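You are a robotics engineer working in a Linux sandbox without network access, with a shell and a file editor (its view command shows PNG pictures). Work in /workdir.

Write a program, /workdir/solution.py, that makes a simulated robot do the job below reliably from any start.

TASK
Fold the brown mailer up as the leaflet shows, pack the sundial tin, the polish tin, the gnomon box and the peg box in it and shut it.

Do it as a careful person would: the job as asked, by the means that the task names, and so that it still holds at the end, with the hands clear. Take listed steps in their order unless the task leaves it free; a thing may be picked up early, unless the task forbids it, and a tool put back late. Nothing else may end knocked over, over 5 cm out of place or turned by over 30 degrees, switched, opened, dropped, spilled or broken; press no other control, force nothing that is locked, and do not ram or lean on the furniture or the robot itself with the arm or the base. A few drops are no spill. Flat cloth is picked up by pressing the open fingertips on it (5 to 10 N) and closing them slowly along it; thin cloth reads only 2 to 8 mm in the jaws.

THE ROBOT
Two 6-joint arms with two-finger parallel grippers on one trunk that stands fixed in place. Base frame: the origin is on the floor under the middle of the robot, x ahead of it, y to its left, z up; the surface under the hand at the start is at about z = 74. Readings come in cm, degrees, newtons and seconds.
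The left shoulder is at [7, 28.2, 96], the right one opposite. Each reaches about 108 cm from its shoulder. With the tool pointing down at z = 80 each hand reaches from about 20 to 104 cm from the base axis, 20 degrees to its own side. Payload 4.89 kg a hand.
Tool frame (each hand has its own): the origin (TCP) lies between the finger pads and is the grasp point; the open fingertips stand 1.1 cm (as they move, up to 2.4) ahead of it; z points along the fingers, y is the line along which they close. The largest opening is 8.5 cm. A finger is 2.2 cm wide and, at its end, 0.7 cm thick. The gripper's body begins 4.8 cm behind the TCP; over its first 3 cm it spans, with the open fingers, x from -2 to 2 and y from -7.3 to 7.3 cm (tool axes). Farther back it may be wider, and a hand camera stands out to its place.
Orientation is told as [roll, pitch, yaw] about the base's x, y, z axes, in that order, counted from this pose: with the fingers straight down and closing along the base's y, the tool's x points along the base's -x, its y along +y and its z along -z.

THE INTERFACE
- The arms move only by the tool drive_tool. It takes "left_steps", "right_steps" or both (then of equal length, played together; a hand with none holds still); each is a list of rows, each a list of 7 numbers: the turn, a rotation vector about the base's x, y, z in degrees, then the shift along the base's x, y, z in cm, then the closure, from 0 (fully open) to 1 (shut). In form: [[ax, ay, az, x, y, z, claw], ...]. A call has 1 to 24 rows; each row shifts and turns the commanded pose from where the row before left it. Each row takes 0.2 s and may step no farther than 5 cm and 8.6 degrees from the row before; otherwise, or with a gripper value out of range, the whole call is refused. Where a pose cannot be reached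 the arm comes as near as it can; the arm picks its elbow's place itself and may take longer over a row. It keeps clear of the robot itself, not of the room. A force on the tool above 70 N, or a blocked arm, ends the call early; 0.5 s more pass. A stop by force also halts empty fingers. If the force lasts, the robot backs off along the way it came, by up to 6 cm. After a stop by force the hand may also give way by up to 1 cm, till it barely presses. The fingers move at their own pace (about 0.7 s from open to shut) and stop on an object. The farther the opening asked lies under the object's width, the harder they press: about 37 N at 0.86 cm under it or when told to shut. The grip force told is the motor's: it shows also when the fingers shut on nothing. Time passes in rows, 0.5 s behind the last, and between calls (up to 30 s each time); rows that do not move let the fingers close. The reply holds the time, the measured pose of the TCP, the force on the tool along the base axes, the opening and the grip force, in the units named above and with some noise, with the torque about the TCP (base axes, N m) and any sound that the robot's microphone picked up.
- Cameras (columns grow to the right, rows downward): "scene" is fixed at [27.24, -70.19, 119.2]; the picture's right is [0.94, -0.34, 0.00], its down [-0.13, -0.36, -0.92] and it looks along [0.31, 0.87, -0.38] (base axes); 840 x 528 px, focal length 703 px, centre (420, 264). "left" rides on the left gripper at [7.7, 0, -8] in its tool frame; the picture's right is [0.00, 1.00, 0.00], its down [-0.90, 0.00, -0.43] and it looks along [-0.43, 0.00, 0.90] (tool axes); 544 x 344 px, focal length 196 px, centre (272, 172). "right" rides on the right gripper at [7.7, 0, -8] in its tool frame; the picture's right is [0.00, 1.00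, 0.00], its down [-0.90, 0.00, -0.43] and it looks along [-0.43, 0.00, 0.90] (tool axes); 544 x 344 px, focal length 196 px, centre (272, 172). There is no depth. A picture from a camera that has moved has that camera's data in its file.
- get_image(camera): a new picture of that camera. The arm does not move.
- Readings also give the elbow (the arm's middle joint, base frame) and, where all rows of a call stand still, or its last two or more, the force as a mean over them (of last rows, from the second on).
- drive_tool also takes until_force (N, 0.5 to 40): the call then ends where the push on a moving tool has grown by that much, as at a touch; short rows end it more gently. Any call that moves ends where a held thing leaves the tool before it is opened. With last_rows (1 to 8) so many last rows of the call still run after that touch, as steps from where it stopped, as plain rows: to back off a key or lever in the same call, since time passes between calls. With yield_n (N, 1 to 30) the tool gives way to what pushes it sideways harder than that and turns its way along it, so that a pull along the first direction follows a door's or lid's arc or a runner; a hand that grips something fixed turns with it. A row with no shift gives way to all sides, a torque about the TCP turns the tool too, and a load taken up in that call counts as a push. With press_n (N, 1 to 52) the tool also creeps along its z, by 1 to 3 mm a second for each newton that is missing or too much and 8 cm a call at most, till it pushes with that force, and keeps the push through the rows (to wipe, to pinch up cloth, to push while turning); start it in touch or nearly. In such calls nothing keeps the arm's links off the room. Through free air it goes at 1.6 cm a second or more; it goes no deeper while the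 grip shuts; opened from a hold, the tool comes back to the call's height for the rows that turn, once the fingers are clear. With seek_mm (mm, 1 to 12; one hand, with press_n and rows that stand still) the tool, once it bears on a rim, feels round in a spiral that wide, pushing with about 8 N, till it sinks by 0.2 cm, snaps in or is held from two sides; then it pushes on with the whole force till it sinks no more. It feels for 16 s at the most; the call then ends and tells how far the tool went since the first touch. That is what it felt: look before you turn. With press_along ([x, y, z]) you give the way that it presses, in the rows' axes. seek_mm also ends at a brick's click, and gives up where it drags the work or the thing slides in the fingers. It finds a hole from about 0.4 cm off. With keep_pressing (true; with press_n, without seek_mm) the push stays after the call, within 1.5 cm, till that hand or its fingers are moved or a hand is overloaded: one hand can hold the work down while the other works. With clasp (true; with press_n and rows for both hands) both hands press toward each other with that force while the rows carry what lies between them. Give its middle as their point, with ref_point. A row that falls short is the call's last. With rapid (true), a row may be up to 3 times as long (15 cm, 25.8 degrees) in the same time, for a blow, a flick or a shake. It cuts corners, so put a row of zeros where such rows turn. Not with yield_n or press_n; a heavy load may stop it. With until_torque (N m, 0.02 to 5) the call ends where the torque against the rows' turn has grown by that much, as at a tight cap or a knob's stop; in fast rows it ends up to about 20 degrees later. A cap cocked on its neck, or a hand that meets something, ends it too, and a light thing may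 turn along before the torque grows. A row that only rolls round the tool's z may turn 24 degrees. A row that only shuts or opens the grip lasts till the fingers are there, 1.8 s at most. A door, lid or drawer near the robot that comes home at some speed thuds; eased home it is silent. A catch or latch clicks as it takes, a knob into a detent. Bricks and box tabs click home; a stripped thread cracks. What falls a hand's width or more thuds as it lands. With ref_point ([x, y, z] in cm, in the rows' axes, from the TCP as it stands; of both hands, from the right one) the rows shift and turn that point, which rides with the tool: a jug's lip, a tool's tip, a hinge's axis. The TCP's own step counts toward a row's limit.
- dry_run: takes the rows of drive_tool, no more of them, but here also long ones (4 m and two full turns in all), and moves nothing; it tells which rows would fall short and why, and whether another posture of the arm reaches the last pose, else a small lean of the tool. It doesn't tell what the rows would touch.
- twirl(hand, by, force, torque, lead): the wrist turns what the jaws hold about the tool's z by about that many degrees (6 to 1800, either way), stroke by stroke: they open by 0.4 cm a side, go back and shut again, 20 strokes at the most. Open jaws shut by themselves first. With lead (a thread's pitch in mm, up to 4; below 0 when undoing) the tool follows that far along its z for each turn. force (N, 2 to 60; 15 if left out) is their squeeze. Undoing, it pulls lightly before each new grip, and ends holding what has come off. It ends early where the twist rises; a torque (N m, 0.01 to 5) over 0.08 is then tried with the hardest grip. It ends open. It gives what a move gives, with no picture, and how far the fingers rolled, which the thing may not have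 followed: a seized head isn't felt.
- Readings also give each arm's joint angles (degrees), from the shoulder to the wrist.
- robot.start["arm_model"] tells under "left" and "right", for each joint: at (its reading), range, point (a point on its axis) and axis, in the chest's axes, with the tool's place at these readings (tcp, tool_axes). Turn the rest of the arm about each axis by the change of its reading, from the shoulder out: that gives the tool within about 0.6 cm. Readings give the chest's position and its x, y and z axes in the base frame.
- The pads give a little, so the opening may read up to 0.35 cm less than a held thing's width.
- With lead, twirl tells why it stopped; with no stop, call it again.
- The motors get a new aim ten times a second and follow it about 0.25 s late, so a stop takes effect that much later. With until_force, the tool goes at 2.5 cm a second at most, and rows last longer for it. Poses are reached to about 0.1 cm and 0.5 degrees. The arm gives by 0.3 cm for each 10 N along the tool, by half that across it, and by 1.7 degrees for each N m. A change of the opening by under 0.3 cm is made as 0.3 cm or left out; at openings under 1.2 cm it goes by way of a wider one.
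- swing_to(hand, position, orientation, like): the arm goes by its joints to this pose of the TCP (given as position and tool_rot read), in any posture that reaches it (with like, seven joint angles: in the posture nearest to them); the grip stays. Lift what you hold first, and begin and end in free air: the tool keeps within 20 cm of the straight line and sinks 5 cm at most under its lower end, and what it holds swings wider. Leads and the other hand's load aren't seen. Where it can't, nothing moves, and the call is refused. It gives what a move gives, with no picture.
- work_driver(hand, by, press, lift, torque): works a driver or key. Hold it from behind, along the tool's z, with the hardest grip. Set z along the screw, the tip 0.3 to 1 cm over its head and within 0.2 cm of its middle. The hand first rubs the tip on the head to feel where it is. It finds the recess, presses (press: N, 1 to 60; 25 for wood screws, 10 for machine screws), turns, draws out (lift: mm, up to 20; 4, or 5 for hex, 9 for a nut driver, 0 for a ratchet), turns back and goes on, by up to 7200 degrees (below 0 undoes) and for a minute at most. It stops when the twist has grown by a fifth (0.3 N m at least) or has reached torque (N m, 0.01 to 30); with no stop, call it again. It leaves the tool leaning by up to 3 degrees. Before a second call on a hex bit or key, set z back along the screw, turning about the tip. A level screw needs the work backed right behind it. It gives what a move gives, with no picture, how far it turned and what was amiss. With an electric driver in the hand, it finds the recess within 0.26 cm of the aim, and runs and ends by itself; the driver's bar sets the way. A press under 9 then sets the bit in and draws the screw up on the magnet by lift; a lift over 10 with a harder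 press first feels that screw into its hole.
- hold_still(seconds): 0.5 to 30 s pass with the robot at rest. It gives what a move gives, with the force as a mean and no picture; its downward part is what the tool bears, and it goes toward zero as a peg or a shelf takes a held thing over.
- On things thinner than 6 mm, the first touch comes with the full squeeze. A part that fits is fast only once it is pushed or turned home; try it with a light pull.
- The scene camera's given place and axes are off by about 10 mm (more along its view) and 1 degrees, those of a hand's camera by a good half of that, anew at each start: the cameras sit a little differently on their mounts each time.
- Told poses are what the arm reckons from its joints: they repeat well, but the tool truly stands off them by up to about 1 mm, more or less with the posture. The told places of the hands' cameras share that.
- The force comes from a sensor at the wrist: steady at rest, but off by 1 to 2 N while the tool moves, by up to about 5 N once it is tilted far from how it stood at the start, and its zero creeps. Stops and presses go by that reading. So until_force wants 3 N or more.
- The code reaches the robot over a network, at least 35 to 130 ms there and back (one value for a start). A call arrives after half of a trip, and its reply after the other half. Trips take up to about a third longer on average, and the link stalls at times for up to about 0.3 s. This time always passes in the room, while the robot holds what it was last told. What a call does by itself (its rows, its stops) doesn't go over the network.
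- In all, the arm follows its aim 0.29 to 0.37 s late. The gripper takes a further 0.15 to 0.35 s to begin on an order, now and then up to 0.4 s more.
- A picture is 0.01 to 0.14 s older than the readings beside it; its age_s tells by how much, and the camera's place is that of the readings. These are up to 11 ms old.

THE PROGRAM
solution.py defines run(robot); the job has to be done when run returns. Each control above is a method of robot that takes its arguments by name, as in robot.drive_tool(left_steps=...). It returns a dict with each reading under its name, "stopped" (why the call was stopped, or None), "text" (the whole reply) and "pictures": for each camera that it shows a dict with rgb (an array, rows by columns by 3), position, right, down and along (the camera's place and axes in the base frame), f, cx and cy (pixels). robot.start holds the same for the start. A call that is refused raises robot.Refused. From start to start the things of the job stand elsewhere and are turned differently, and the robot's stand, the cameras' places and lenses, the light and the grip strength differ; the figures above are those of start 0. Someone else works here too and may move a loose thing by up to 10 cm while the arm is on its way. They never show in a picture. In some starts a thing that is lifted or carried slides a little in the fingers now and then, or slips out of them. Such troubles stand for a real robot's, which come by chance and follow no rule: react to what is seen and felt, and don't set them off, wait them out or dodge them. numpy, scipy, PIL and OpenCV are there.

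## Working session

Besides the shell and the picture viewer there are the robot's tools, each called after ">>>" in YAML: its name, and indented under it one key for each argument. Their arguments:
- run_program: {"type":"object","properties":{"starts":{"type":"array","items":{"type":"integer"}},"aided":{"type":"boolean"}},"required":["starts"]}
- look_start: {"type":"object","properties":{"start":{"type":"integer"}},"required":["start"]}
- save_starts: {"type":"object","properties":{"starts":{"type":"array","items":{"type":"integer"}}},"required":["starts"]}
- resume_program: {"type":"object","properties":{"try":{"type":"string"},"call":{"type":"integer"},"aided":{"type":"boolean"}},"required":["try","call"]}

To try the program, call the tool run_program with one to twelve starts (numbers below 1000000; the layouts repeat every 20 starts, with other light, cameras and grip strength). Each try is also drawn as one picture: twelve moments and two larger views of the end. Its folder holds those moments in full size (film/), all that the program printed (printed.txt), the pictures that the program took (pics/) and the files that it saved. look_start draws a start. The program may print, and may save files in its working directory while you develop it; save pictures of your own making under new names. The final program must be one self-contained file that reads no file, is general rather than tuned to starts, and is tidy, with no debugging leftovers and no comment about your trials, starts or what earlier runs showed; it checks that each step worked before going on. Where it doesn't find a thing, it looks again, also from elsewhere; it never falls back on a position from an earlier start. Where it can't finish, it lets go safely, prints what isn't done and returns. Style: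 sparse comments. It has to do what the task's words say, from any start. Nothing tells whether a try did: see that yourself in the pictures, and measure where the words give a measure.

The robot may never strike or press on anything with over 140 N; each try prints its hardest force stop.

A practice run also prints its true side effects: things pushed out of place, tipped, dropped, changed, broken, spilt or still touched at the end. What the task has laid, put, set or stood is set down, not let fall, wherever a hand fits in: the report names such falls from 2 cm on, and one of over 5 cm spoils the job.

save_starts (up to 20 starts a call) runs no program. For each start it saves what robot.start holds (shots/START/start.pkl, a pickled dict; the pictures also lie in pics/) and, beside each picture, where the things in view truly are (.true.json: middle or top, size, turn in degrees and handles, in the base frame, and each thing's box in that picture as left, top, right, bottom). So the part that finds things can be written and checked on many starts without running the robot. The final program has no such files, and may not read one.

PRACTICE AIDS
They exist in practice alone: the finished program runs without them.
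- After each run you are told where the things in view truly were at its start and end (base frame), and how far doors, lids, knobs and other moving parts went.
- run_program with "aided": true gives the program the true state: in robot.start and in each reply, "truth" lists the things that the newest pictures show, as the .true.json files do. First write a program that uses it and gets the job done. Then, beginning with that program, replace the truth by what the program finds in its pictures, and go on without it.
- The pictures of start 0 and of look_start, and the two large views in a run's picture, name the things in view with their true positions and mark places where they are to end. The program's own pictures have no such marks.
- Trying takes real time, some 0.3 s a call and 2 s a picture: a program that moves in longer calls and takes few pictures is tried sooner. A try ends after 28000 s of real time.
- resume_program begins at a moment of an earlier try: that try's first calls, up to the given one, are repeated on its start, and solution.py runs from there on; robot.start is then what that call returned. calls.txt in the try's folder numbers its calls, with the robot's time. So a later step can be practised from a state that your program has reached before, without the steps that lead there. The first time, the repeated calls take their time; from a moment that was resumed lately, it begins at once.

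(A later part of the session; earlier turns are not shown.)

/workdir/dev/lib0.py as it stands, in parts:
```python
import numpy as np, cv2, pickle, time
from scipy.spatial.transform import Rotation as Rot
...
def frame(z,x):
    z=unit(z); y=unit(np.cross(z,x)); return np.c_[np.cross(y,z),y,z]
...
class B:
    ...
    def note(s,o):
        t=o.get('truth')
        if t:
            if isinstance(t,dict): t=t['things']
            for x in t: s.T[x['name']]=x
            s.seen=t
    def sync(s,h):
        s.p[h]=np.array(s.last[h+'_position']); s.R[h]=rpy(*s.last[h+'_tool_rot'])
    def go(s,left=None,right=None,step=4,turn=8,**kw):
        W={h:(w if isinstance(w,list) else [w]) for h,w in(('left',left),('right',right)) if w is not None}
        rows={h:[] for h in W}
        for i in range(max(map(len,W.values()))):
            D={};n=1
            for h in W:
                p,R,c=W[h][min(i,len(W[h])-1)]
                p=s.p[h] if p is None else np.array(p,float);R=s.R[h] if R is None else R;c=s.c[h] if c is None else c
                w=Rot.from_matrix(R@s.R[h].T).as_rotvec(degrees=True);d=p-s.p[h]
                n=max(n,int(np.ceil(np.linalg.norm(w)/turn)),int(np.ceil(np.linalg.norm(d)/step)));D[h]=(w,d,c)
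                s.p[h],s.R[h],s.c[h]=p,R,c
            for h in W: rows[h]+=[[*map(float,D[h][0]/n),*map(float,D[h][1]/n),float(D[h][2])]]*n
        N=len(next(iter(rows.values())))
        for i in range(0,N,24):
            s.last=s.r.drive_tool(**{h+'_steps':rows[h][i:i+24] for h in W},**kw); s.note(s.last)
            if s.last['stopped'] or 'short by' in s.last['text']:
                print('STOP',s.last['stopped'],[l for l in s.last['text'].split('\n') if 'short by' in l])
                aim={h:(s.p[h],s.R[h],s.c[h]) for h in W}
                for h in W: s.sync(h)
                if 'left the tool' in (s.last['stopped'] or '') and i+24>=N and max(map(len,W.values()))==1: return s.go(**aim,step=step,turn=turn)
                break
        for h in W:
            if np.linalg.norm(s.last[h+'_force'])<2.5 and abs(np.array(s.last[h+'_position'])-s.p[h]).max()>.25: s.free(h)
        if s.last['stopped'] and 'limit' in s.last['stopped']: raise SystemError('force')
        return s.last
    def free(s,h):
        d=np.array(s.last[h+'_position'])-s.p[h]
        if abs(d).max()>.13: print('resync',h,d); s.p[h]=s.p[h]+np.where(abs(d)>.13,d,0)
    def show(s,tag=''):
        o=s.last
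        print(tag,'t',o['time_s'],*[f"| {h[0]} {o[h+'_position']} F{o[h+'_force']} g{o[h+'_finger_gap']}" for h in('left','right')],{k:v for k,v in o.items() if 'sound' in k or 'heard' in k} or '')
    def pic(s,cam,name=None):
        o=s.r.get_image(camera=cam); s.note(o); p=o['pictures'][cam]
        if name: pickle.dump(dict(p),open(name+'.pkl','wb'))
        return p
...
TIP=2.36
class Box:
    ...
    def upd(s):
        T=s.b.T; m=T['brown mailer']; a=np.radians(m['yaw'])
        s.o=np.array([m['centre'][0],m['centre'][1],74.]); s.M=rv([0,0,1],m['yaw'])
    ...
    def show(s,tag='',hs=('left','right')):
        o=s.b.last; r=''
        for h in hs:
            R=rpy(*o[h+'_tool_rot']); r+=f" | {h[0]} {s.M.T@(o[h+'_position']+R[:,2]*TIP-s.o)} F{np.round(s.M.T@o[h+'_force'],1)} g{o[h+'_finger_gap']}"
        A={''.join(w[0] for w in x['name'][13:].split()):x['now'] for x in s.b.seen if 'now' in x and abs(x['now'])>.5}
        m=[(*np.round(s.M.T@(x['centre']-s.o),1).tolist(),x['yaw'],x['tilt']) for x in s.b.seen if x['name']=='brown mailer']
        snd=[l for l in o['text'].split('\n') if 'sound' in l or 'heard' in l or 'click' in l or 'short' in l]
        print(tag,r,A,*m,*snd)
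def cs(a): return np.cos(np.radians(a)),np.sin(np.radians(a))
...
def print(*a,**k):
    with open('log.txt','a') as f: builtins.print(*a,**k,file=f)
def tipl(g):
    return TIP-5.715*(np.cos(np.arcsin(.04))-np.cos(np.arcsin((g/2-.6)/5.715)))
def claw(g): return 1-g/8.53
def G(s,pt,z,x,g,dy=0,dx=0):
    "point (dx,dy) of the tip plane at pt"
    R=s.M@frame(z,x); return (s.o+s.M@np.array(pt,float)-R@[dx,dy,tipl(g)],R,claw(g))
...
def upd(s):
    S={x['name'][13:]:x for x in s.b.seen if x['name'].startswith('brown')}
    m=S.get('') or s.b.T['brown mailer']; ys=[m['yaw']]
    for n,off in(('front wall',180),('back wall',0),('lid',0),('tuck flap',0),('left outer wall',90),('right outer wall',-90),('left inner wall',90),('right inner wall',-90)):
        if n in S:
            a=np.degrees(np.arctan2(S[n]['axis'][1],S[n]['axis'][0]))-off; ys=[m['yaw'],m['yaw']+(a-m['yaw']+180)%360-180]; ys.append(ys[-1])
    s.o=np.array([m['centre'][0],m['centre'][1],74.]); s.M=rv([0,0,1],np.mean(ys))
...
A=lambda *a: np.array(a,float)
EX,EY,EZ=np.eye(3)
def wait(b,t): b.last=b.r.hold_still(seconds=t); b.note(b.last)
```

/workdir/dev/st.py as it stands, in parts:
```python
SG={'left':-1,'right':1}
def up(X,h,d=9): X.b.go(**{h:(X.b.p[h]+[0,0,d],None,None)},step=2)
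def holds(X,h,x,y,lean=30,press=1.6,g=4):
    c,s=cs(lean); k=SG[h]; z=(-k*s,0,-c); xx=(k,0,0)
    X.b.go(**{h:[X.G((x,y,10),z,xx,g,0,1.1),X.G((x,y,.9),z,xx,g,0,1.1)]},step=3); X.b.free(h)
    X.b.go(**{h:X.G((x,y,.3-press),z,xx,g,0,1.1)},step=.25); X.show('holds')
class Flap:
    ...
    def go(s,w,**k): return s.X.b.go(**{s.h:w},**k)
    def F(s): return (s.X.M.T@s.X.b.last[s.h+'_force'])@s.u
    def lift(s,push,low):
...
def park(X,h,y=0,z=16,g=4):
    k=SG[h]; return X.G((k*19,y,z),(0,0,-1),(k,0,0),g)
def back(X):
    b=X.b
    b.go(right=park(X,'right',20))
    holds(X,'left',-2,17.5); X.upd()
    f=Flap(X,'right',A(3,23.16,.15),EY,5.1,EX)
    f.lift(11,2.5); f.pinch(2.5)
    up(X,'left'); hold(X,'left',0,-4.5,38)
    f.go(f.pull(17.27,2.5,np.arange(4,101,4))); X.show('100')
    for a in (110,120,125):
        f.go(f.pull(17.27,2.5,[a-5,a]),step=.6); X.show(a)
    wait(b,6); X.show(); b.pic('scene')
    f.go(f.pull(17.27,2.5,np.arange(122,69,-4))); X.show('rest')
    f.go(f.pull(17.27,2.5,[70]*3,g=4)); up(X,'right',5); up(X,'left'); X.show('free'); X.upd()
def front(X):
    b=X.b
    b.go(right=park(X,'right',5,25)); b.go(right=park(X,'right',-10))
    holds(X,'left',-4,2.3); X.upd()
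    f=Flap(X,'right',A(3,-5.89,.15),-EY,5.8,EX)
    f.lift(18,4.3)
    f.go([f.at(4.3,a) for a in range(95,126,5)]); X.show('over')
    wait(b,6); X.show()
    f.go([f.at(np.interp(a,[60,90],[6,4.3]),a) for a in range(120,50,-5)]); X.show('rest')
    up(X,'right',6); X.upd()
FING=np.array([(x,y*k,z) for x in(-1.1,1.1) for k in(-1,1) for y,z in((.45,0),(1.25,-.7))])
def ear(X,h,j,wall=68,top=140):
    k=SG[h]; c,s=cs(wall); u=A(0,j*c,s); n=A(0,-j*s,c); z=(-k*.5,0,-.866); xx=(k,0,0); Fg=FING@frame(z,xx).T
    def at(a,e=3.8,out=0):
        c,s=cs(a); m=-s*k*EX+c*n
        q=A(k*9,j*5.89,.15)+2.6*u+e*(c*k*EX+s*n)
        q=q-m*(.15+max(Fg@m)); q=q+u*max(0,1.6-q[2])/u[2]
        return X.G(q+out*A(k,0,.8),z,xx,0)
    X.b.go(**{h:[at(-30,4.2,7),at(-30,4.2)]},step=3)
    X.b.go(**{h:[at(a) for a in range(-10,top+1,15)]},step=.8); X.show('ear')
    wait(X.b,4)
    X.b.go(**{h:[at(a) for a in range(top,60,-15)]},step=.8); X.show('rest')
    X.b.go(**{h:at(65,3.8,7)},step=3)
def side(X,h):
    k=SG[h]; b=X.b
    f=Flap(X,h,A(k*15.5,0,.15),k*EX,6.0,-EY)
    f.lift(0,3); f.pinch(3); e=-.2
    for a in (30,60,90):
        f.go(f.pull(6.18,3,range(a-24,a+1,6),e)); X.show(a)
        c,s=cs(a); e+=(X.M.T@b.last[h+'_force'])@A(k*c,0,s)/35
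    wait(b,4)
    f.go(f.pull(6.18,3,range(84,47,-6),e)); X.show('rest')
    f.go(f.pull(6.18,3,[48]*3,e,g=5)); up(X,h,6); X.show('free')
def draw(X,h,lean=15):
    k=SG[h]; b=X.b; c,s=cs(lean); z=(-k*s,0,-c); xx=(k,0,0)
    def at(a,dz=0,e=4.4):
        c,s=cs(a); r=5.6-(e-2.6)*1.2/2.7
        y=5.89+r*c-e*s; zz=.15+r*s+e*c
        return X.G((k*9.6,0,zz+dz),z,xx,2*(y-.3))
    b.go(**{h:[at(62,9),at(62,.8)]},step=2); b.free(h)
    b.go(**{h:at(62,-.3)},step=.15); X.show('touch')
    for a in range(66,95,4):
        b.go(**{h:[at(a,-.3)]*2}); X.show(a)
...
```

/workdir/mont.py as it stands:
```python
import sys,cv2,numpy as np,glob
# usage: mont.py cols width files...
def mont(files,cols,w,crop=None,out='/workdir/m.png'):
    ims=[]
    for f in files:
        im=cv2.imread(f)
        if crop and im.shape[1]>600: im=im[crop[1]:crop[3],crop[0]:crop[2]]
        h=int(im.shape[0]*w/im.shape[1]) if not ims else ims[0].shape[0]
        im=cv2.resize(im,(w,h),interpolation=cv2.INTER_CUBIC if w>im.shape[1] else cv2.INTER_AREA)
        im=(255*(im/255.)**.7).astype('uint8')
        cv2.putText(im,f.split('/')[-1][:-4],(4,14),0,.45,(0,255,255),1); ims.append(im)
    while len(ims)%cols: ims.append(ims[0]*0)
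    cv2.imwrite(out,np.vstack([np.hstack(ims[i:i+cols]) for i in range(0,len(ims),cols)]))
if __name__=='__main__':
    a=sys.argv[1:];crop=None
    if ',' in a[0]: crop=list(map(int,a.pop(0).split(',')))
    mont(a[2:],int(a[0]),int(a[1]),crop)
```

```bash
cd /workdir && ./G | sed 's/, l[iow][a-z]*: [0-9.]*//g'; python3 mont.py 200,100,700,450 2 700 $(./L)/pics/[12]*_*.png; tail -14 $(./L)/calls.txt | tr '\n' ';'
```

```text
 | l [-8.83 0.15 4.65] F[-0.7 0.4 11.8] g1.67 | r [1.83 -0.25 0.41] F[0.2 -2.8 26.8] g4.15 {lbe: 88.5, lfe: 92.1, fw: 87.4, bw: 87.4, rfe: 83.1, rbe: 83.0, llw: 3.7} (0.0, 0.0, 0.1, -89.0, 0)
resync right [-0.25 0.04 -1.09]
 | l [-8.92 0.16 4.47] F[0.5 -0.7 8.7] g1.8 | r [1.7 -0.54 14.32] F[-1.6 -0.2 -0.2] g4.28 {lbe: 88.5, lfe: 92.0, llw: -1.0, l: -4.4, rlw: 1.0, bw: 89.7, fw: 89.4} (0.0, 0.0, 0.1, -89.0, 0)
up | l [-8.92 0.16 4.41] F[0.5 -1.2 8.2] g1.8 | r [13.22 -0.97 7.11] F[0.4 1.2 -0.3] g5.49 {rwt: 12.7, riw: 23.5, lbe: 88.5, lfe: 91.9, row: 82.3, rlw: 1.0, llw: -1.8} (0.0, 0.0, 0.2, -89.0, 0)
over | l [-8.93 0.16 4.41] F[0.3 -1.1 8.1] g1.8 | r [8.37 -0.91 6.54] F[1.6 0.8 0.3] g5.61 {riw: 48.7, rwt: 22.8, lbe: 88.7, lfe: 92.2, row: 90.4, rfe: 90.0, rbe: 90.0} (0.0, 0.0, 0.1, -89.0, 0)
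down | l [-8.93 0.16 4.41] F[0.4 -1.1 8.1] g1.8 | r [8.09 -0.96 4.82] F[-0.6 0.3 2.5] g5.64 {rwt: 26.9, riw: 79.4, row: 90.4, lbe: 88.7, rfe: 90.0, lfe: 92.2, rbe: 90.0} (0.0, 0.0, 0.1, -89.0, 0)
20 | l [-8.93 0.16 4.41] F[0.3 -1.1 8.1] g1.8 | r [7.62 -0.94 4.74] F[-0.2 0. 2.3] g4.68 {rwt: 25.9, riw: 87.0, row: 90.4, lbe: 88.7, rfe: 90.0, lfe: 92.2, rbe: 90.0} (0.0, 0.0, 0.1, -89.0, 0)
35 | l [-8.93 0.16 4.41] F[0.3 -1.2 8.1] g1.8 | r [7.77 -0.89 3.98] F[-0.6 0.3 0.6] g4.0 {rwt: 23.6, riw: 104.9, row: 88.1, rfe: 89.4, lbe: 88.7, lfe: 92.2, rbe: 89.4} (0.0, 0.0, 0.1, -89.0, 0)
50 | l [-8.93 0.16 4.41] F[0.3 -0.9 8.1] g1.8 | r [7.87 -0.91 3.44] F[-0.4 0.6 1.3] g3.19 {rwt: 23.1, riw: 115.1, row: 89.7, rfe: 89.5, lbe: 88.7, lfe: 92.2, rbe: 89.5} (0.0, 0.0, 0.1, -89.0, 0)
62 | l [-8.92 0.16 4.41] F[0.2 -1.1 7.9] g1.8 | r [8.17 -0.93 3.03] F[-1.3 1.2 0.6] g2.64 {rwt: 22.4, riw: 126.3, row: 88.7, rfe: 89.5, rbe: 89.5, lbe: 88.8, lfe: 92.3} (-0.1, 0.0, 0.1, -89.0, 0)
STOP stopped in row 3 (right hand): the held thing left the tool; the commanded pose is now the measured one []
74 | l [-8.93 0.13 4.48] F[0.6 -1.3 2.9] g1.71 | r [8.44 -0.94 2.86] F[-0.7 0.3 0. ] g1.95 {rwt: 24.0, riw: 134.4, row: 90.4, rfe: 90.0, rbe: 90.0, lbe: 88.7, lfe: 92.4} (-0.1, 0.0, 0.1, -89.0, 0)
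86 | l [-8.92 0.15 4.57] F[0.5 -1.1 4.1] g1.71 | r [8.77 -0.92 2.81] F[-2.9 1. 3.4] g1.64 {rwt: 32.7, riw: 132.1, row: 90.5, rfe: 90.2, rbe: 90.2, lbe: 86.7, lfe: 90.6} (0.1, -0.0, 0.1, -89.0, 0)
pinch | l [-8.92 0.16 4.58] F[0.1 -1.2 4.5] g1.67 | r [9.04 -0.94 2.79] F[1.4 1.3 -1. ] g1.21 {rwt: 47.3, riw: 126.4, row: 90.5, rfe: 90.1, rbe: 90.1, lbe: 86.1, lfe: 90.1} (0.2, -0.0, 0.2, -89.0, 0)
pinch | l [-8.95 0.16 4.59] F[-0.8 -1.4 4.7] g1.67 | r [9.05 -0.93 2.78] F[1.8 1.8 -1.5] g0.93 {rwt: 56.4, riw: 123.0, row: 90.5, rfe: 89.9, rbe: 89.9, lbe: 87.1, lfe: 91.3} (0.1, -0.0, 0.1, -89.0, 0)
open | l [-8.94 0.18 4.61] F[-0.3 -0.7 5.1] g1.67 | r [8.94 -0.99 2.71] F[-2.4 0.7 -0.5] g3.01 {rwt: 41.5, riw: 116.6, row: 88.9, rfe: 89.5, rbe: 89.5, lbe: 87.1, lfe: 91.3} (0.1, -0.0, 0.1, -89.0, 0)
142 318.7 s drive_tool;143 319.9 s drive_tool;144 321.4 s drive_tool;145 322.8 s drive_tool;146 324.7 s drive_tool;147 326.6 s drive_tool;148 327.9 s drive_tool;149 329.7 s drive_tool;150 331.4 s drive_tool;151 331.4 s get_image;152 331.5 s get_image;153 333.1 s drive_tool;154 333.1 s get_image;155 333.2 s get_image;
```

View /workdir/m.png

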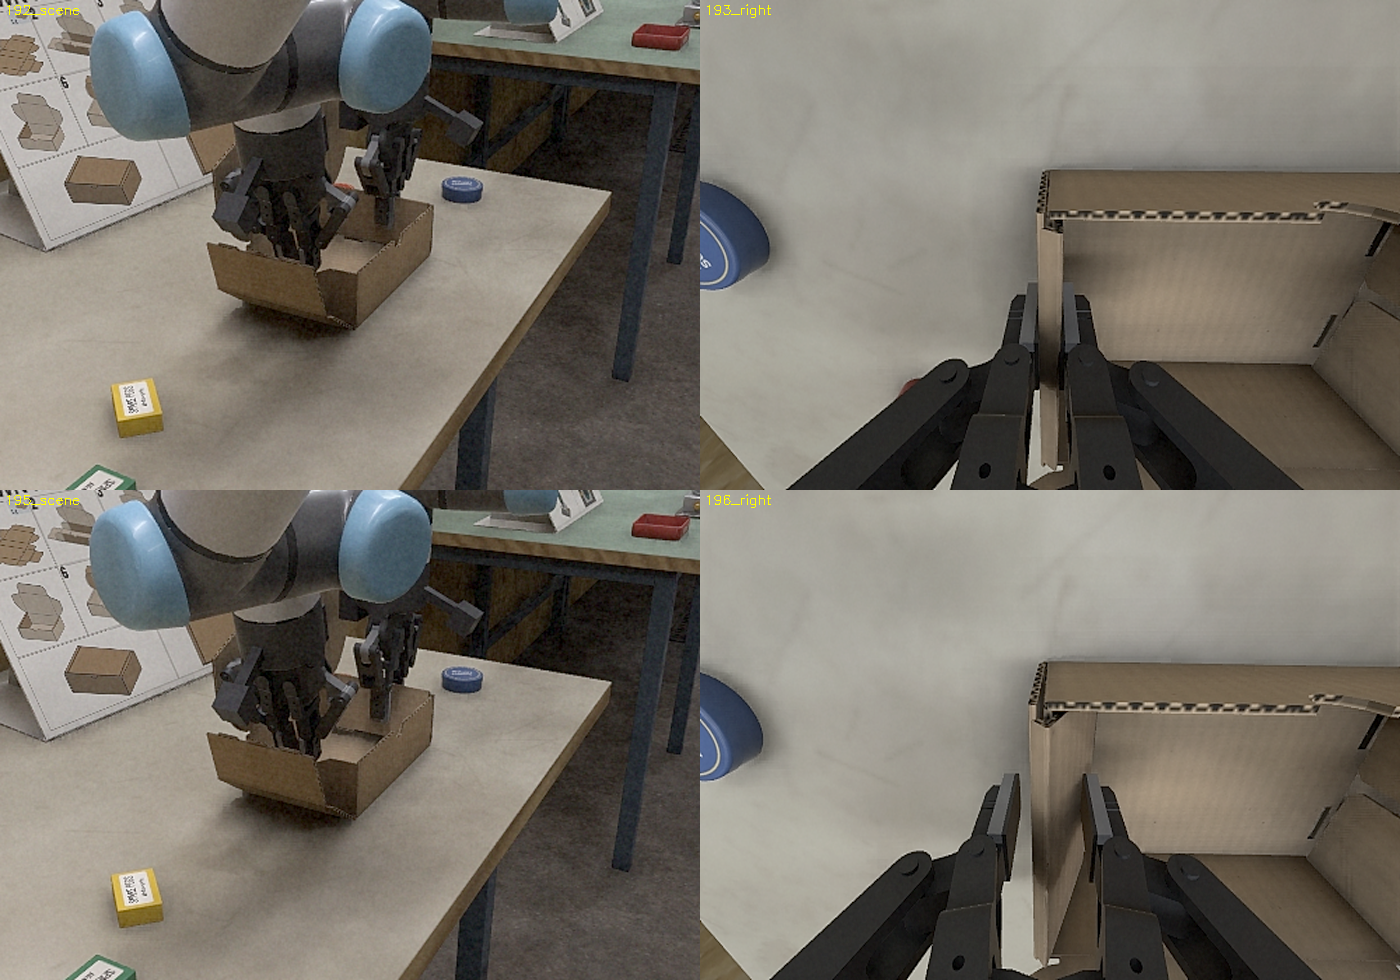

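```bash
cd /workdir && cat > dev/t2.py <<'EOF'
def run(robot):
    b=B(robot); X=Box(b); b.c['right']=1
    for i in range(6):
        b.go(right=(b.p['right']-[0,0,.25],None,None),step=.13); X.show(i)
        print([l for l in b.last['text'].split('\n') if not l.startswith(('left','right','chest','time'))],[k for k in b.last if not k.startswith(('left','right','chest','time'))])
    b.go(right=[(b.p['right']+[0,0,1],None,claw(3))]*4); X.show('open'); b.pic('right')
    up(X,'right'); up(X,'left'); X.show()
EOF
./R
```

```text
(no output)
```

>>> resume_program:
  try: "023_start18"
  call: 150
  aided: true

```text
start 18: the program ran to its end; ended at 342 s after 10 calls; force stops 0; side effects: none; picture: runs/024_start18/film.png
truly, at the start (base frame, cm): brown mailer middle [55.9, -6.7, 74.1], turned -89.0 degrees; sundial tin middle [54.3, -35.0, 74.9], turned -158.0 degrees; brown mailer inside top [56.3, -6.7, 74.3], turned -89.0 degrees; polish tin middle [67.1, -25.7, 74.9], turned 157.0 degrees; gnomon box middle [55.2, 33.8, 74.8], turned 89.0 degrees; peg box middle [59.8, 22.7, 74.8], turned -44.0 degrees; brown mailer right wall top middle [56.1, -22.2, 74.1], turned to 0.0 degrees (shut 90.0, open 0.0); brown mailer right outer wall middle [56.1, -19.0, 74.1], turned to -0.0 degrees (shut 90.0, open 0.0); brown mailer right front ear middle [47.4, -18.4, 74.1], turned to -0.0 degrees (shut 90.0, open 0.0); brown mailer right inner wall middle [56.1, -25.4, 74.1], turned to 0.0 degrees (shut 90.0, open 0.0); brown mailer right back ear middle [64.7, -18.2, 74.1], turned to 0.0 degrees (shut 90.0, open 0.0); brown mailer front wall middle [47.1, -6.8, 74.1], turned to 0.0 degrees (shut 90.0, open 0.0); brown mailer left inner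 wall middle [55.7, 11.9, 74.1], turned to 0.0 degrees (shut 90.0, open 0.0); brown mailer back wall middle [64.7, -6.6, 74.1], turned to -0.0 degrees (shut 90.0, open 0.0); brown mailer left wall top middle [55.7, 8.8, 74.1], turned to 0.0 degrees (shut 90.0, open 0.0); brown mailer left back ear middle [64.4, 5.0, 74.1], turned to 0.0 degrees (shut 90.0, open 0.0)
truly, at the end (base frame, cm): brown mailer middle [56.9, -7.5, 74.1], turned -89.0 degrees; sundial tin middle [54.3, -35.0, 74.9], turned -158.0 degrees; brown mailer inside top [57.3, -7.5, 74.3], turned -89.0 degrees; polish tin middle [67.1, -25.7, 74.9], turned 157.0 degrees; gnomon box middle [55.2, 33.8, 74.8], turned 89.0 degrees; peg box middle [59.8, 22.7, 74.8], turned -44.0 degrees; brown mailer right inner wall middle [57.0, -17.8, 80.4], turned to 75.8 degrees (shut 90.0, open 0.0); brown mailer right wall top middle [57.1, -20.5, 79.0], turned to 32.2 degrees (shut 90.0, open 0.0); brown mailer left inner wall middle [56.7, 7.9, 80.8], turned to 32.6 degrees (shut 90.0, open 0.0); brown mailer right front ear middle [52.4, -17.0, 77.7], turned to 78.4 degrees (shut 90.0, open 0.0); brown mailer right back ear middle [61.7, -16.9, 77.7], turned to 77.9 degrees (shut 90.0, open 0.0); brown mailer left lid wing middle [67.2, 3.0, 84.9], turned to 2.8 degrees (shut 90.0, open 0.0); brown mailer right outer wall middle [57.1, -18.6, 76.4], turned to 51.2 degrees (shut 90.0, open 0.0); brown mailer right lid wing middle [67.6, -17.6, 84.8], turned to 1.0 degrees (shut 90.0, open 0.0); brown mailer left wall top middle [56.7, 6.7, 77.9], turned to 1.3 degrees (shut 90.0, open 0.0); brown mailer left front ear middle [52.2, 1.8, 77.7], turned to 82.5 degrees (shut 90.0, open 0.0)
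truly, parts that move: brown mailer right wall top turns from 90 (shut) to 0 (open) degrees: 0 at the start, 0 to 59.1 on the way, 32.2 at the end; brown mailer right outer wall turns from 90 (shut) to 0 (open) degrees: -0 at the start, -0 to 90.5 on the way, 51.2 at the end; brown mailer right front ear turns from 90 (shut) to 0 (open) degrees: -0 at the start, -0 to 90.2 on the way, 78.4 at the end; brown mailer right inner wall turns from 90 (shut) to 0 (open) degrees: 0 at the start, 0 to 134.4 on the way, 75.8 at the end; brown mailer right back ear turns from 90 (shut) to 0 (open) degrees: 0 at the start, 0 to 90.2 on the way, 77.9 at the end; brown mailer front wall turns from 90 (shut) to 0 (open) degrees: 0 at the start, 0 to 89.9 on the way, 89.9 at the end; brown mailer left inner wall turns from 90 (shut) to 0 (open) degrees: 0 at the start, 0 to 32.6 on the way, 32.6 at the end; brown mailer back wall turns from 90 (shut) to 0 (open) degrees: -0 at the start, -0 to 90.3 on the way, 90.3 at the end
```

```bash
cd /workdir && ./G | sed 's/, l[iow][a-z]*: [0-9.]*//g'; tail -4 $(./L)/calls.txt | tr '\n' ';'
```

```text
0 | l [-9.05 0.09 4.6 ] F[-0.7 -1.1 4.4] g1.67 | r [8.95 -0.88 2.78] F[2.5 0.6 5.6] g0.93 {rwt: 57.2, riw: 122.2, row: 90.5, rfe: 89.9, rbe: 89.9, lbe: 87.1, lfe: 91.3, llw: -0.9} (0.0, 0.0, 0.1, -89.0, 0)
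[] [stopped, text, truth, pictures]
1 | l [-9.05 0.09 4.6 ] F[-0.5 -1.1 4.1] g1.67 | r [8.95 -0.88 2.78] F[3.1 -0.7 10.7] g0.93 {rwt: 57.5, riw: 121.9, row: 90.5, rfe: 89.9, rbe: 89.9, lbe: 87.1, lfe: 91.4, llw: -0.8} (0.0, 0.0, 0.1, -89.0, 0)
[] [stopped, text, truth, pictures]
2 | l [-9.05 0.08 4.6 ] F[-0.3 -1.1 4.3] g1.67 | r [8.95 -0.87 2.78] F[3.5 -2.5 15.1] g0.93 {rwt: 57.8, riw: 121.6, row: 90.5, rfe: 89.9, rbe: 89.9, lbe: 87.2, lfe: 91.4, llw: -0.8} (0.0, 0.0, 0.1, -89.0, 0)
[] [stopped, text, truth, pictures]
3 | l [-9.05 0.07 4.6 ] F[-0.4 -0.9 4.2] g1.67 | r [8.95 -0.87 2.78] F[4.8 -4.6 22.3] g0.93 {rwt: 58.2, riw: 121.2, row: 90.5, rfe: 89.9, rbe: 89.9, lbe: 87.2, lfe: 91.4, llw: -0.6} (0.0, 0.0, 0.1, -89.0, 0)
[] [stopped, text, truth, pictures]
4 | l [-9.05 0.06 4.6 ] F[-0.2 -0.9 4. ] g1.71 | r [8.95 -0.87 2.77] F[4.8 -5.4 28.2] g0.93 {rwt: 58.6, riw: 120.9, row: 90.5, rfe: 89.9, rbe: 89.9, lbe: 87.2, lfe: 91.4} (0.0, 0.0, 0.1, -89.0, 0)
[] [stopped, text, truth, pictures]
5 | l [-9.05 0.05 4.6 ] F[-0.3 -0.7 3.5] g1.71 | r [8.95 -0.87 2.76] F[5.4 -7.2 34.4] g0.93 {rwt: 59.1, riw: 120.4, row: 90.5, rfe: 89.9, rbe: 89.9, lbe: 87.2, lfe: 91.4} (0.0, 0.0, 0.1, -89.0, 0)
[] [stopped, text, truth, pictures]
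open | l [-9.02 0.11 4.63] F[0.3 -1. 5.2] g1.67 | r [8.86 -0.95 2.3 ] F[-2.2 0.3 -1.1] g3.01 {riw: 114.3, rwt: 46.1, row: 89.0, rfe: 89.5, rbe: 89.5, lbe: 86.9, lfe: 91.1} (0.0, 0.0, 0.1, -89.0, 0)
 | l [-9.07 0.04 13.37] F[0.7 -0.5 -0.3] g1.67 | r [8.87 -0.95 11.28] F[-0.5 0.7 -1. ] g3.01 {riw: 75.8, rwt: 32.2, rfe: 78.4, rbe: 77.9, llw: 2.8, row: 51.2, rlw: 1.0, lfe: 82.5, lbe: 76.3} (0.3, 0.1, 0.1, -89.0, 0)
157 339.1 s drive_tool;158 339.1 s get_image;159 340.7 s drive_tool;160 342.4 s drive_tool;
```

```bash
cd /workdir && python3 - <<'EOF'
s=open('dev/lib0.py').read()
i=s.index("    def go("); j=s.index("    def free(")
s=s[:i]+'''    def go(s,left=None,right=None,step=4,turn=8,**kw):
        W={h:(w if isinstance(w,list) else [w]) for h,w in(('left',left),('right',right)) if w is not None}
        H=('left','right'); cur={h:(s.p[h],s.R[h],s.c[h]) for h in H}; path=[]
        for i in range(max(map(len,W.values()))):
            D={};n=1
            for h in H:
                p,R,c=W[h][min(i,len(W[h])-1)] if h in W else (None,)*3
                p=cur[h][0] if p is None else np.array(p,float);R=cur[h][1] if R is None else R;c=cur[h][2] if c is None else c
                w=Rot.from_matrix(R@cur[h][1].T).as_rotvec(degrees=True);d=p-cur[h][0]
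                n=max(n,int(np.ceil(np.linalg.norm(w)/turn)),int(np.ceil(np.linalg.norm(d)/step)));D[h]=(w,d,c)
            path+=[{h:(cur[h][0]+D[h][1]*k/n,Rot.from_rotvec(D[h][0]*k/n,degrees=True).as_matrix()@cur[h][1],D[h][2]) for h in H} for k in range(1,n+1)]
            cur=path[-1]
        hs=list(W)
        while path:
            rows={h+'_steps':[] for h in hs}
            for q in path[:24]:
                for h in hs:
                    p,R,c=q[h]; rows[h+'_steps'].append([*map(float,Rot.from_matrix(R@s.R[h].T).as_rotvec(degrees=True)),*map(float,p-s.p[h]),float(np.clip(c,0,1))])
                    s.p[h],s.R[h],s.c[h]=q[h]
            s.last=s.r.drive_tool(**rows,**kw); s.note(s.last); st=s.last['stopped']
            if not st and 'short by' not in s.last['text']: path=path[24:]; continue
            print('STOP',(st or '')[:75],[l for l in s.last['text'].split('\\n') if 'short by' in l])
            for h in H: s.sync(h)
            if st and 'left the tool' in st:
                m=re.search(r'row (\\d+)',st); path=path[min(int(m[1]) if m else 24,len(path))-1:]; hs=H; continue
            if not st or 'limit' in st: raise SystemError('stop')
            break
        for h in W:
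            if np.linalg.norm(s.last[h+'_force'])<2.5 and abs(np.array(s.last[h+'_position'])-s.p[h]).max()>.25: s.free(h)
        return s.last
'''+s[j:]
s=s.replace("import numpy as np, cv2,","import re, numpy as np, cv2,").replace("o[h+'_position']+R[:,2]*TIP-s.o","o[h+'_position']+R[:,2]*tipl(o[h+'_finger_gap'])-s.o")
s=s.replace("snd=[l for l in o['text'].split('\\n') if 'sound' in l or 'heard' in l or 'click' in l or 'short' in l]","snd=[l for l in o['text'].split('\\n') if not l.startswith(('left','right','chest','time','stopped'))]")
open('dev/lib0.py','w').write(s)
s=open('dev/st.py').read()
i=s.index('def side('); j=s.index('def draw(')
s=s[:i]+'''def side(X,h):
    k=SG[h]; b=X.b
    f=Flap(X,h,A(k*15.5,0,.15),k*EX,6.0,-EY)
    f.go([f.at(6.6,0,12),f.at(6.6,0,.4)]); b.free(h); f.go(f.at(6.6,0,-.22),step=.12)
    f0=f.F(); r=5.7
    for i in range(6):
        f.go(f.at(r,0,-.22),step=.15)
        if f.F()-f0>7.5: break
        r-=min(.3,(9-f.F()+f0)/22)
    e=(X.M.T@(b.last[h+'_position']-f.at(6,0)[0]))[0]*k; X.show(f'eng {r:.2f} {e:.2f}')
    f.H[0]+=k*e; r-=e
    f.go([f.at(np.interp(a,[10,28],[r,5.8]),a) for a in range(4,29,4)]); X.show('28')
    f.H[0]=k*(9.32+e)
    for a0 in (15,40,65):
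        f.go([f.at(11.65,a,0) for a in np.arange(a0+2.5,a0+26,2.5)]); X.show(a0+25)
    wait(b,8); X.show()
    f.go([f.at(11.65,a,0) for a in np.arange(87,62,-3)]+[f.at(13,52,0)],step=.6); X.show('rest')
    up(X,h,5)
'''+s[j:]
i=s.index('def draw(')
s=s[:i]+'''def draw(X,h,lean=15,a0=66):
    k=SG[h]; b=X.b; c,s=cs(lean); z=(-k*s,0,-c); xx=(k,0,0)
    def at(a,dz=0,e=4.4):
        c,s=cs(a); r=5.6-(e-2.6)*1.2/2.7
        y=5.89+r*c-e*s; zz=.15+r*s+e*c
        return X.G((k*np.interp(a,[66,80],[9.6,9]),0,zz+dz),z,xx,2*(y-.3))
    b.go(**{h:[at(a0,9),at(a0,.8)]},step=2); b.free(h)
    b.go(**{h:at(a0,-.35)},step=.15); X.show('touch')
    b.go(**{h:[at(a,-.35) for a in range(a0+3,91,3) for _ in range(3)]}); X.show('drawn')
    b.go(**{h:at(90,-.8)},step=.15); X.show('pressed')
def roll(X,h,y=-1):
    k=SG[h]; b=X.b; z=(0,0,-1); xx=-EY
    def at(xi,xo,zz): return X.G((k*(xi+xo)/2,y,zz),z,xx,xo-xi)
    def arc(a,dx=0,dz=0):
        c,s=cs(a); xi=9.32+12*c+1.4+dx; return at(xi,xi+5.5,12*s-1.7+dz)
    go=lambda w,**kw: b.go(**{h:w},**kw)
    go([arc(30,1,11),arc(30,1)])
    go([arc(a) for a in range(33,91,3)]); X.show('up')
    go(at(9,14.5,8.5),step=.5); X.show('lean')
    go(at(5.6,11.1,6.9),step=.5); X.show('over')
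    go(at(5.4,10.9,5.2),step=.3); X.show('down')
    for a in (20,35,50,62,74,86):
        c,s=cs(a); go([at(8.64-3.3*c-.15*s,np.interp(a,[20,50],[10,9.55]),5.97-3.3*s+.15*c)]*2,step=.3); X.show(a)
    go([at(9,9,2.7)]*3); X.show('pinch')
    go([at(7.5,10.5,2.8)]*3); X.show('open')
'''
s=s.replace("""n=A(0,-j*s,c); z=(-k*.5,0,-.866); xx=(k,0,0); Fg=FING@frame(z,xx).T
    def at(a,e=3.8,out=0):
""","""n=A(0,-j*s,c); xx=(k,0,0)
    def at(a,e=3.8,out=0):
        z=(-k*.55,np.interp(a,[-20,30],[0,.25])*(j>0),-.83); Fg=FING@frame(z,xx).T
""")
s=s.replace("wait(b,6); X.show(); b.pic('scene')","wait(b,15); X.show()").replace("wait(b,6)","wait(b,15)").replace("range(95,126,5)]); X.show('over')","range(95,131,5)]); X.show('over')").replace("for a in (110,120,125):","for a in (110,120,128):")
s=s.replace("    f.lift(18,4.3)\n","    f.lift(18,4.3); X.upd()\n")
open('dev/st.py','w').write(s)
EOF
cat > dev/t2.py <<'EOF'
def run(robot):
    b=B(robot); X=Box(b)
    back(X); front(X)
    ear(X,'right',-1,68,140); ear(X,'right',1,68,140); up(X,'right',4); X.upd()
    side(X,'right')
    up(X,'left',12); b.go(left=park(X,'left',-8),right=X.G((8,0,16),(-.5,0,-.866),EX,4))
    holds(X,'right',3,0,20,1.3); X.upd()
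    ear(X,'left',-1,66,140); ear(X,'left',1,66,140); up(X,'left',4); X.upd()
    side(X,'left'); X.upd(); b.pic('scene')
    draw(X,'left')
    up(X,'right',15); X.upd(); X.show()
    roll(X,'right'); b.pic('scene')
EOF
./R
```

```text
(no output)
```

>>> run_program:
  starts: [18]
  aided: true

```text
start 18: the program ran to its end; ended at 335 s after 124 calls; force stops 0; side effects: order box left front ear is still touched; order box left back ear is still touched; order box left dust is still touched; picture: runs/025_start18/film.png
truly, at the start (base frame, cm): brown mailer middle [55.9, -6.7, 74.1], turned -89.0 degrees; sundial tin middle [54.3, -35.0, 74.9], turned -158.0 degrees; brown mailer inside top [56.3, -6.7, 74.3], turned -89.0 degrees; polish tin middle [67.1, -25.7, 74.9], turned 157.0 degrees; gnomon box middle [55.2, 33.8, 74.8], turned 89.0 degrees; peg box middle [59.8, 22.7, 74.8], turned -44.0 degrees; brown mailer right wall top middle [56.1, -22.2, 74.1], turned to 0.0 degrees (shut 90.0, open 0.0); brown mailer right outer wall middle [56.1, -19.0, 74.1], turned to -0.0 degrees (shut 90.0, open 0.0); brown mailer right front ear middle [47.4, -18.4, 74.1], turned to -0.0 degrees (shut 90.0, open 0.0); brown mailer right inner wall middle [56.1, -25.4, 74.1], turned to 0.0 degrees (shut 90.0, open 0.0); brown mailer right back ear middle [64.7, -18.2, 74.1], turned to 0.0 degrees (shut 90.0, open 0.0); brown mailer front wall middle [47.1, -6.8, 74.1], turned to 0.0 degrees (shut 90.0, open 0.0); brown mailer left inner wall middle [55.7, 11.9, 74.1], turned to 0.0 degrees (shut 90.0, open 0.0); brown mailer back wall middle [64.7, -6.6, 74.1], turned to -0.0 degrees (shut 90.0, open 0.0); brown mailer left wall top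 middle [55.7, 8.8, 74.1], turned to 0.0 degrees (shut 90.0, open 0.0); brown mailer left back ear middle [64.4, 5.0, 74.1], turned to 0.0 degrees (shut 90.0, open 0.0)
truly, at the end (base frame, cm): brown mailer middle [56.8, -7.0, 74.2], turned -86.0 degrees; sundial tin middle [54.3, -35.0, 74.9], turned -158.0 degrees; brown mailer inside top [57.2, -6.9, 74.3], turned -86.0 degrees; polish tin middle [67.1, -25.7, 74.9], turned 157.0 degrees; gnomon box middle [55.2, 33.8, 74.8], turned 89.0 degrees; peg box middle [59.8, 22.7, 74.8], turned -44.0 degrees; brown mailer right front ear middle [54.2, -16.2, 76.8], turned to 89.8 degrees (shut 90.0, open 0.0); brown mailer right back ear middle [60.7, -16.2, 76.9], turned to 80.2 degrees (shut 90.0, open 0.0); brown mailer left back ear middle [59.4, 2.3, 76.9], turned to 87.9 degrees (shut 90.0, open 0.0); brown mailer left front ear middle [53.0, 1.9, 76.8], turned to 86.6 degrees (shut 90.0, open 0.0); brown mailer right outer wall middle [57.6, -19.2, 74.2], turned to 0.1 degrees (shut 90.0, open 0.0); brown mailer left outer wall middle [55.9, 5.2, 74.2], turned to 0.9 degrees (shut 90.0, open 0.0); brown mailer left lid wing middle [62.5, 3.8, 85.8], turned to -3.1 degrees (shut 90.0, open 0.0); brown mailer right wall top middle [57.8, -22.4, 74.2], turned to 0.3 degrees (shut 90.0, open 0.0); brown mailer left wall top middle [55.7, 8.5, 74.3], turned to 3.0 degrees (shut 90.0, open 0.0); brown mailer right lid wing middle [63.8, -16.8, 85.8], turned to 0.1 degrees (shut 90.0, open 0.0)
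truly, parts that move: brown mailer right wall top turns from 90 (shut) to 0 (open) degrees: 0 at the start, 0 to 12.4 on the way, 0.3 at the end; brown mailer right outer wall turns from 90 (shut) to 0 (open) degrees: -0 at the start, -0 to 1.5 on the way, 0.1 at the end; brown mailer right front ear turns from 90 (shut) to 0 (open) degrees: -0 at the start, -0 to 136.5 on the way, 89.8 at the end; brown mailer right inner wall turns from 90 (shut) to 0 (open) degrees: 0 at the start, 0 to 12.3 on the way, 0.3 at the end; brown mailer right back ear turns from 90 (shut) to 0 (open) degrees: 0 at the start, 0 to 139.2 on the way, 80.2 at the end; brown mailer front wall turns from 90 (shut) to 0 (open) degrees: 0 at the start, 0 to 118.2 on the way, 92.3 at the end; brown mailer left inner wall turns from 90 (shut) to 0 (open) degrees: 0 at the start, -0.3 to 13.8 on the way, -0.3 at the end; brown mailer back wall turns from 90 (shut) to 0 (open) degrees: -0 at the start, -0 to 124.6 on the way, 91 at the end
```

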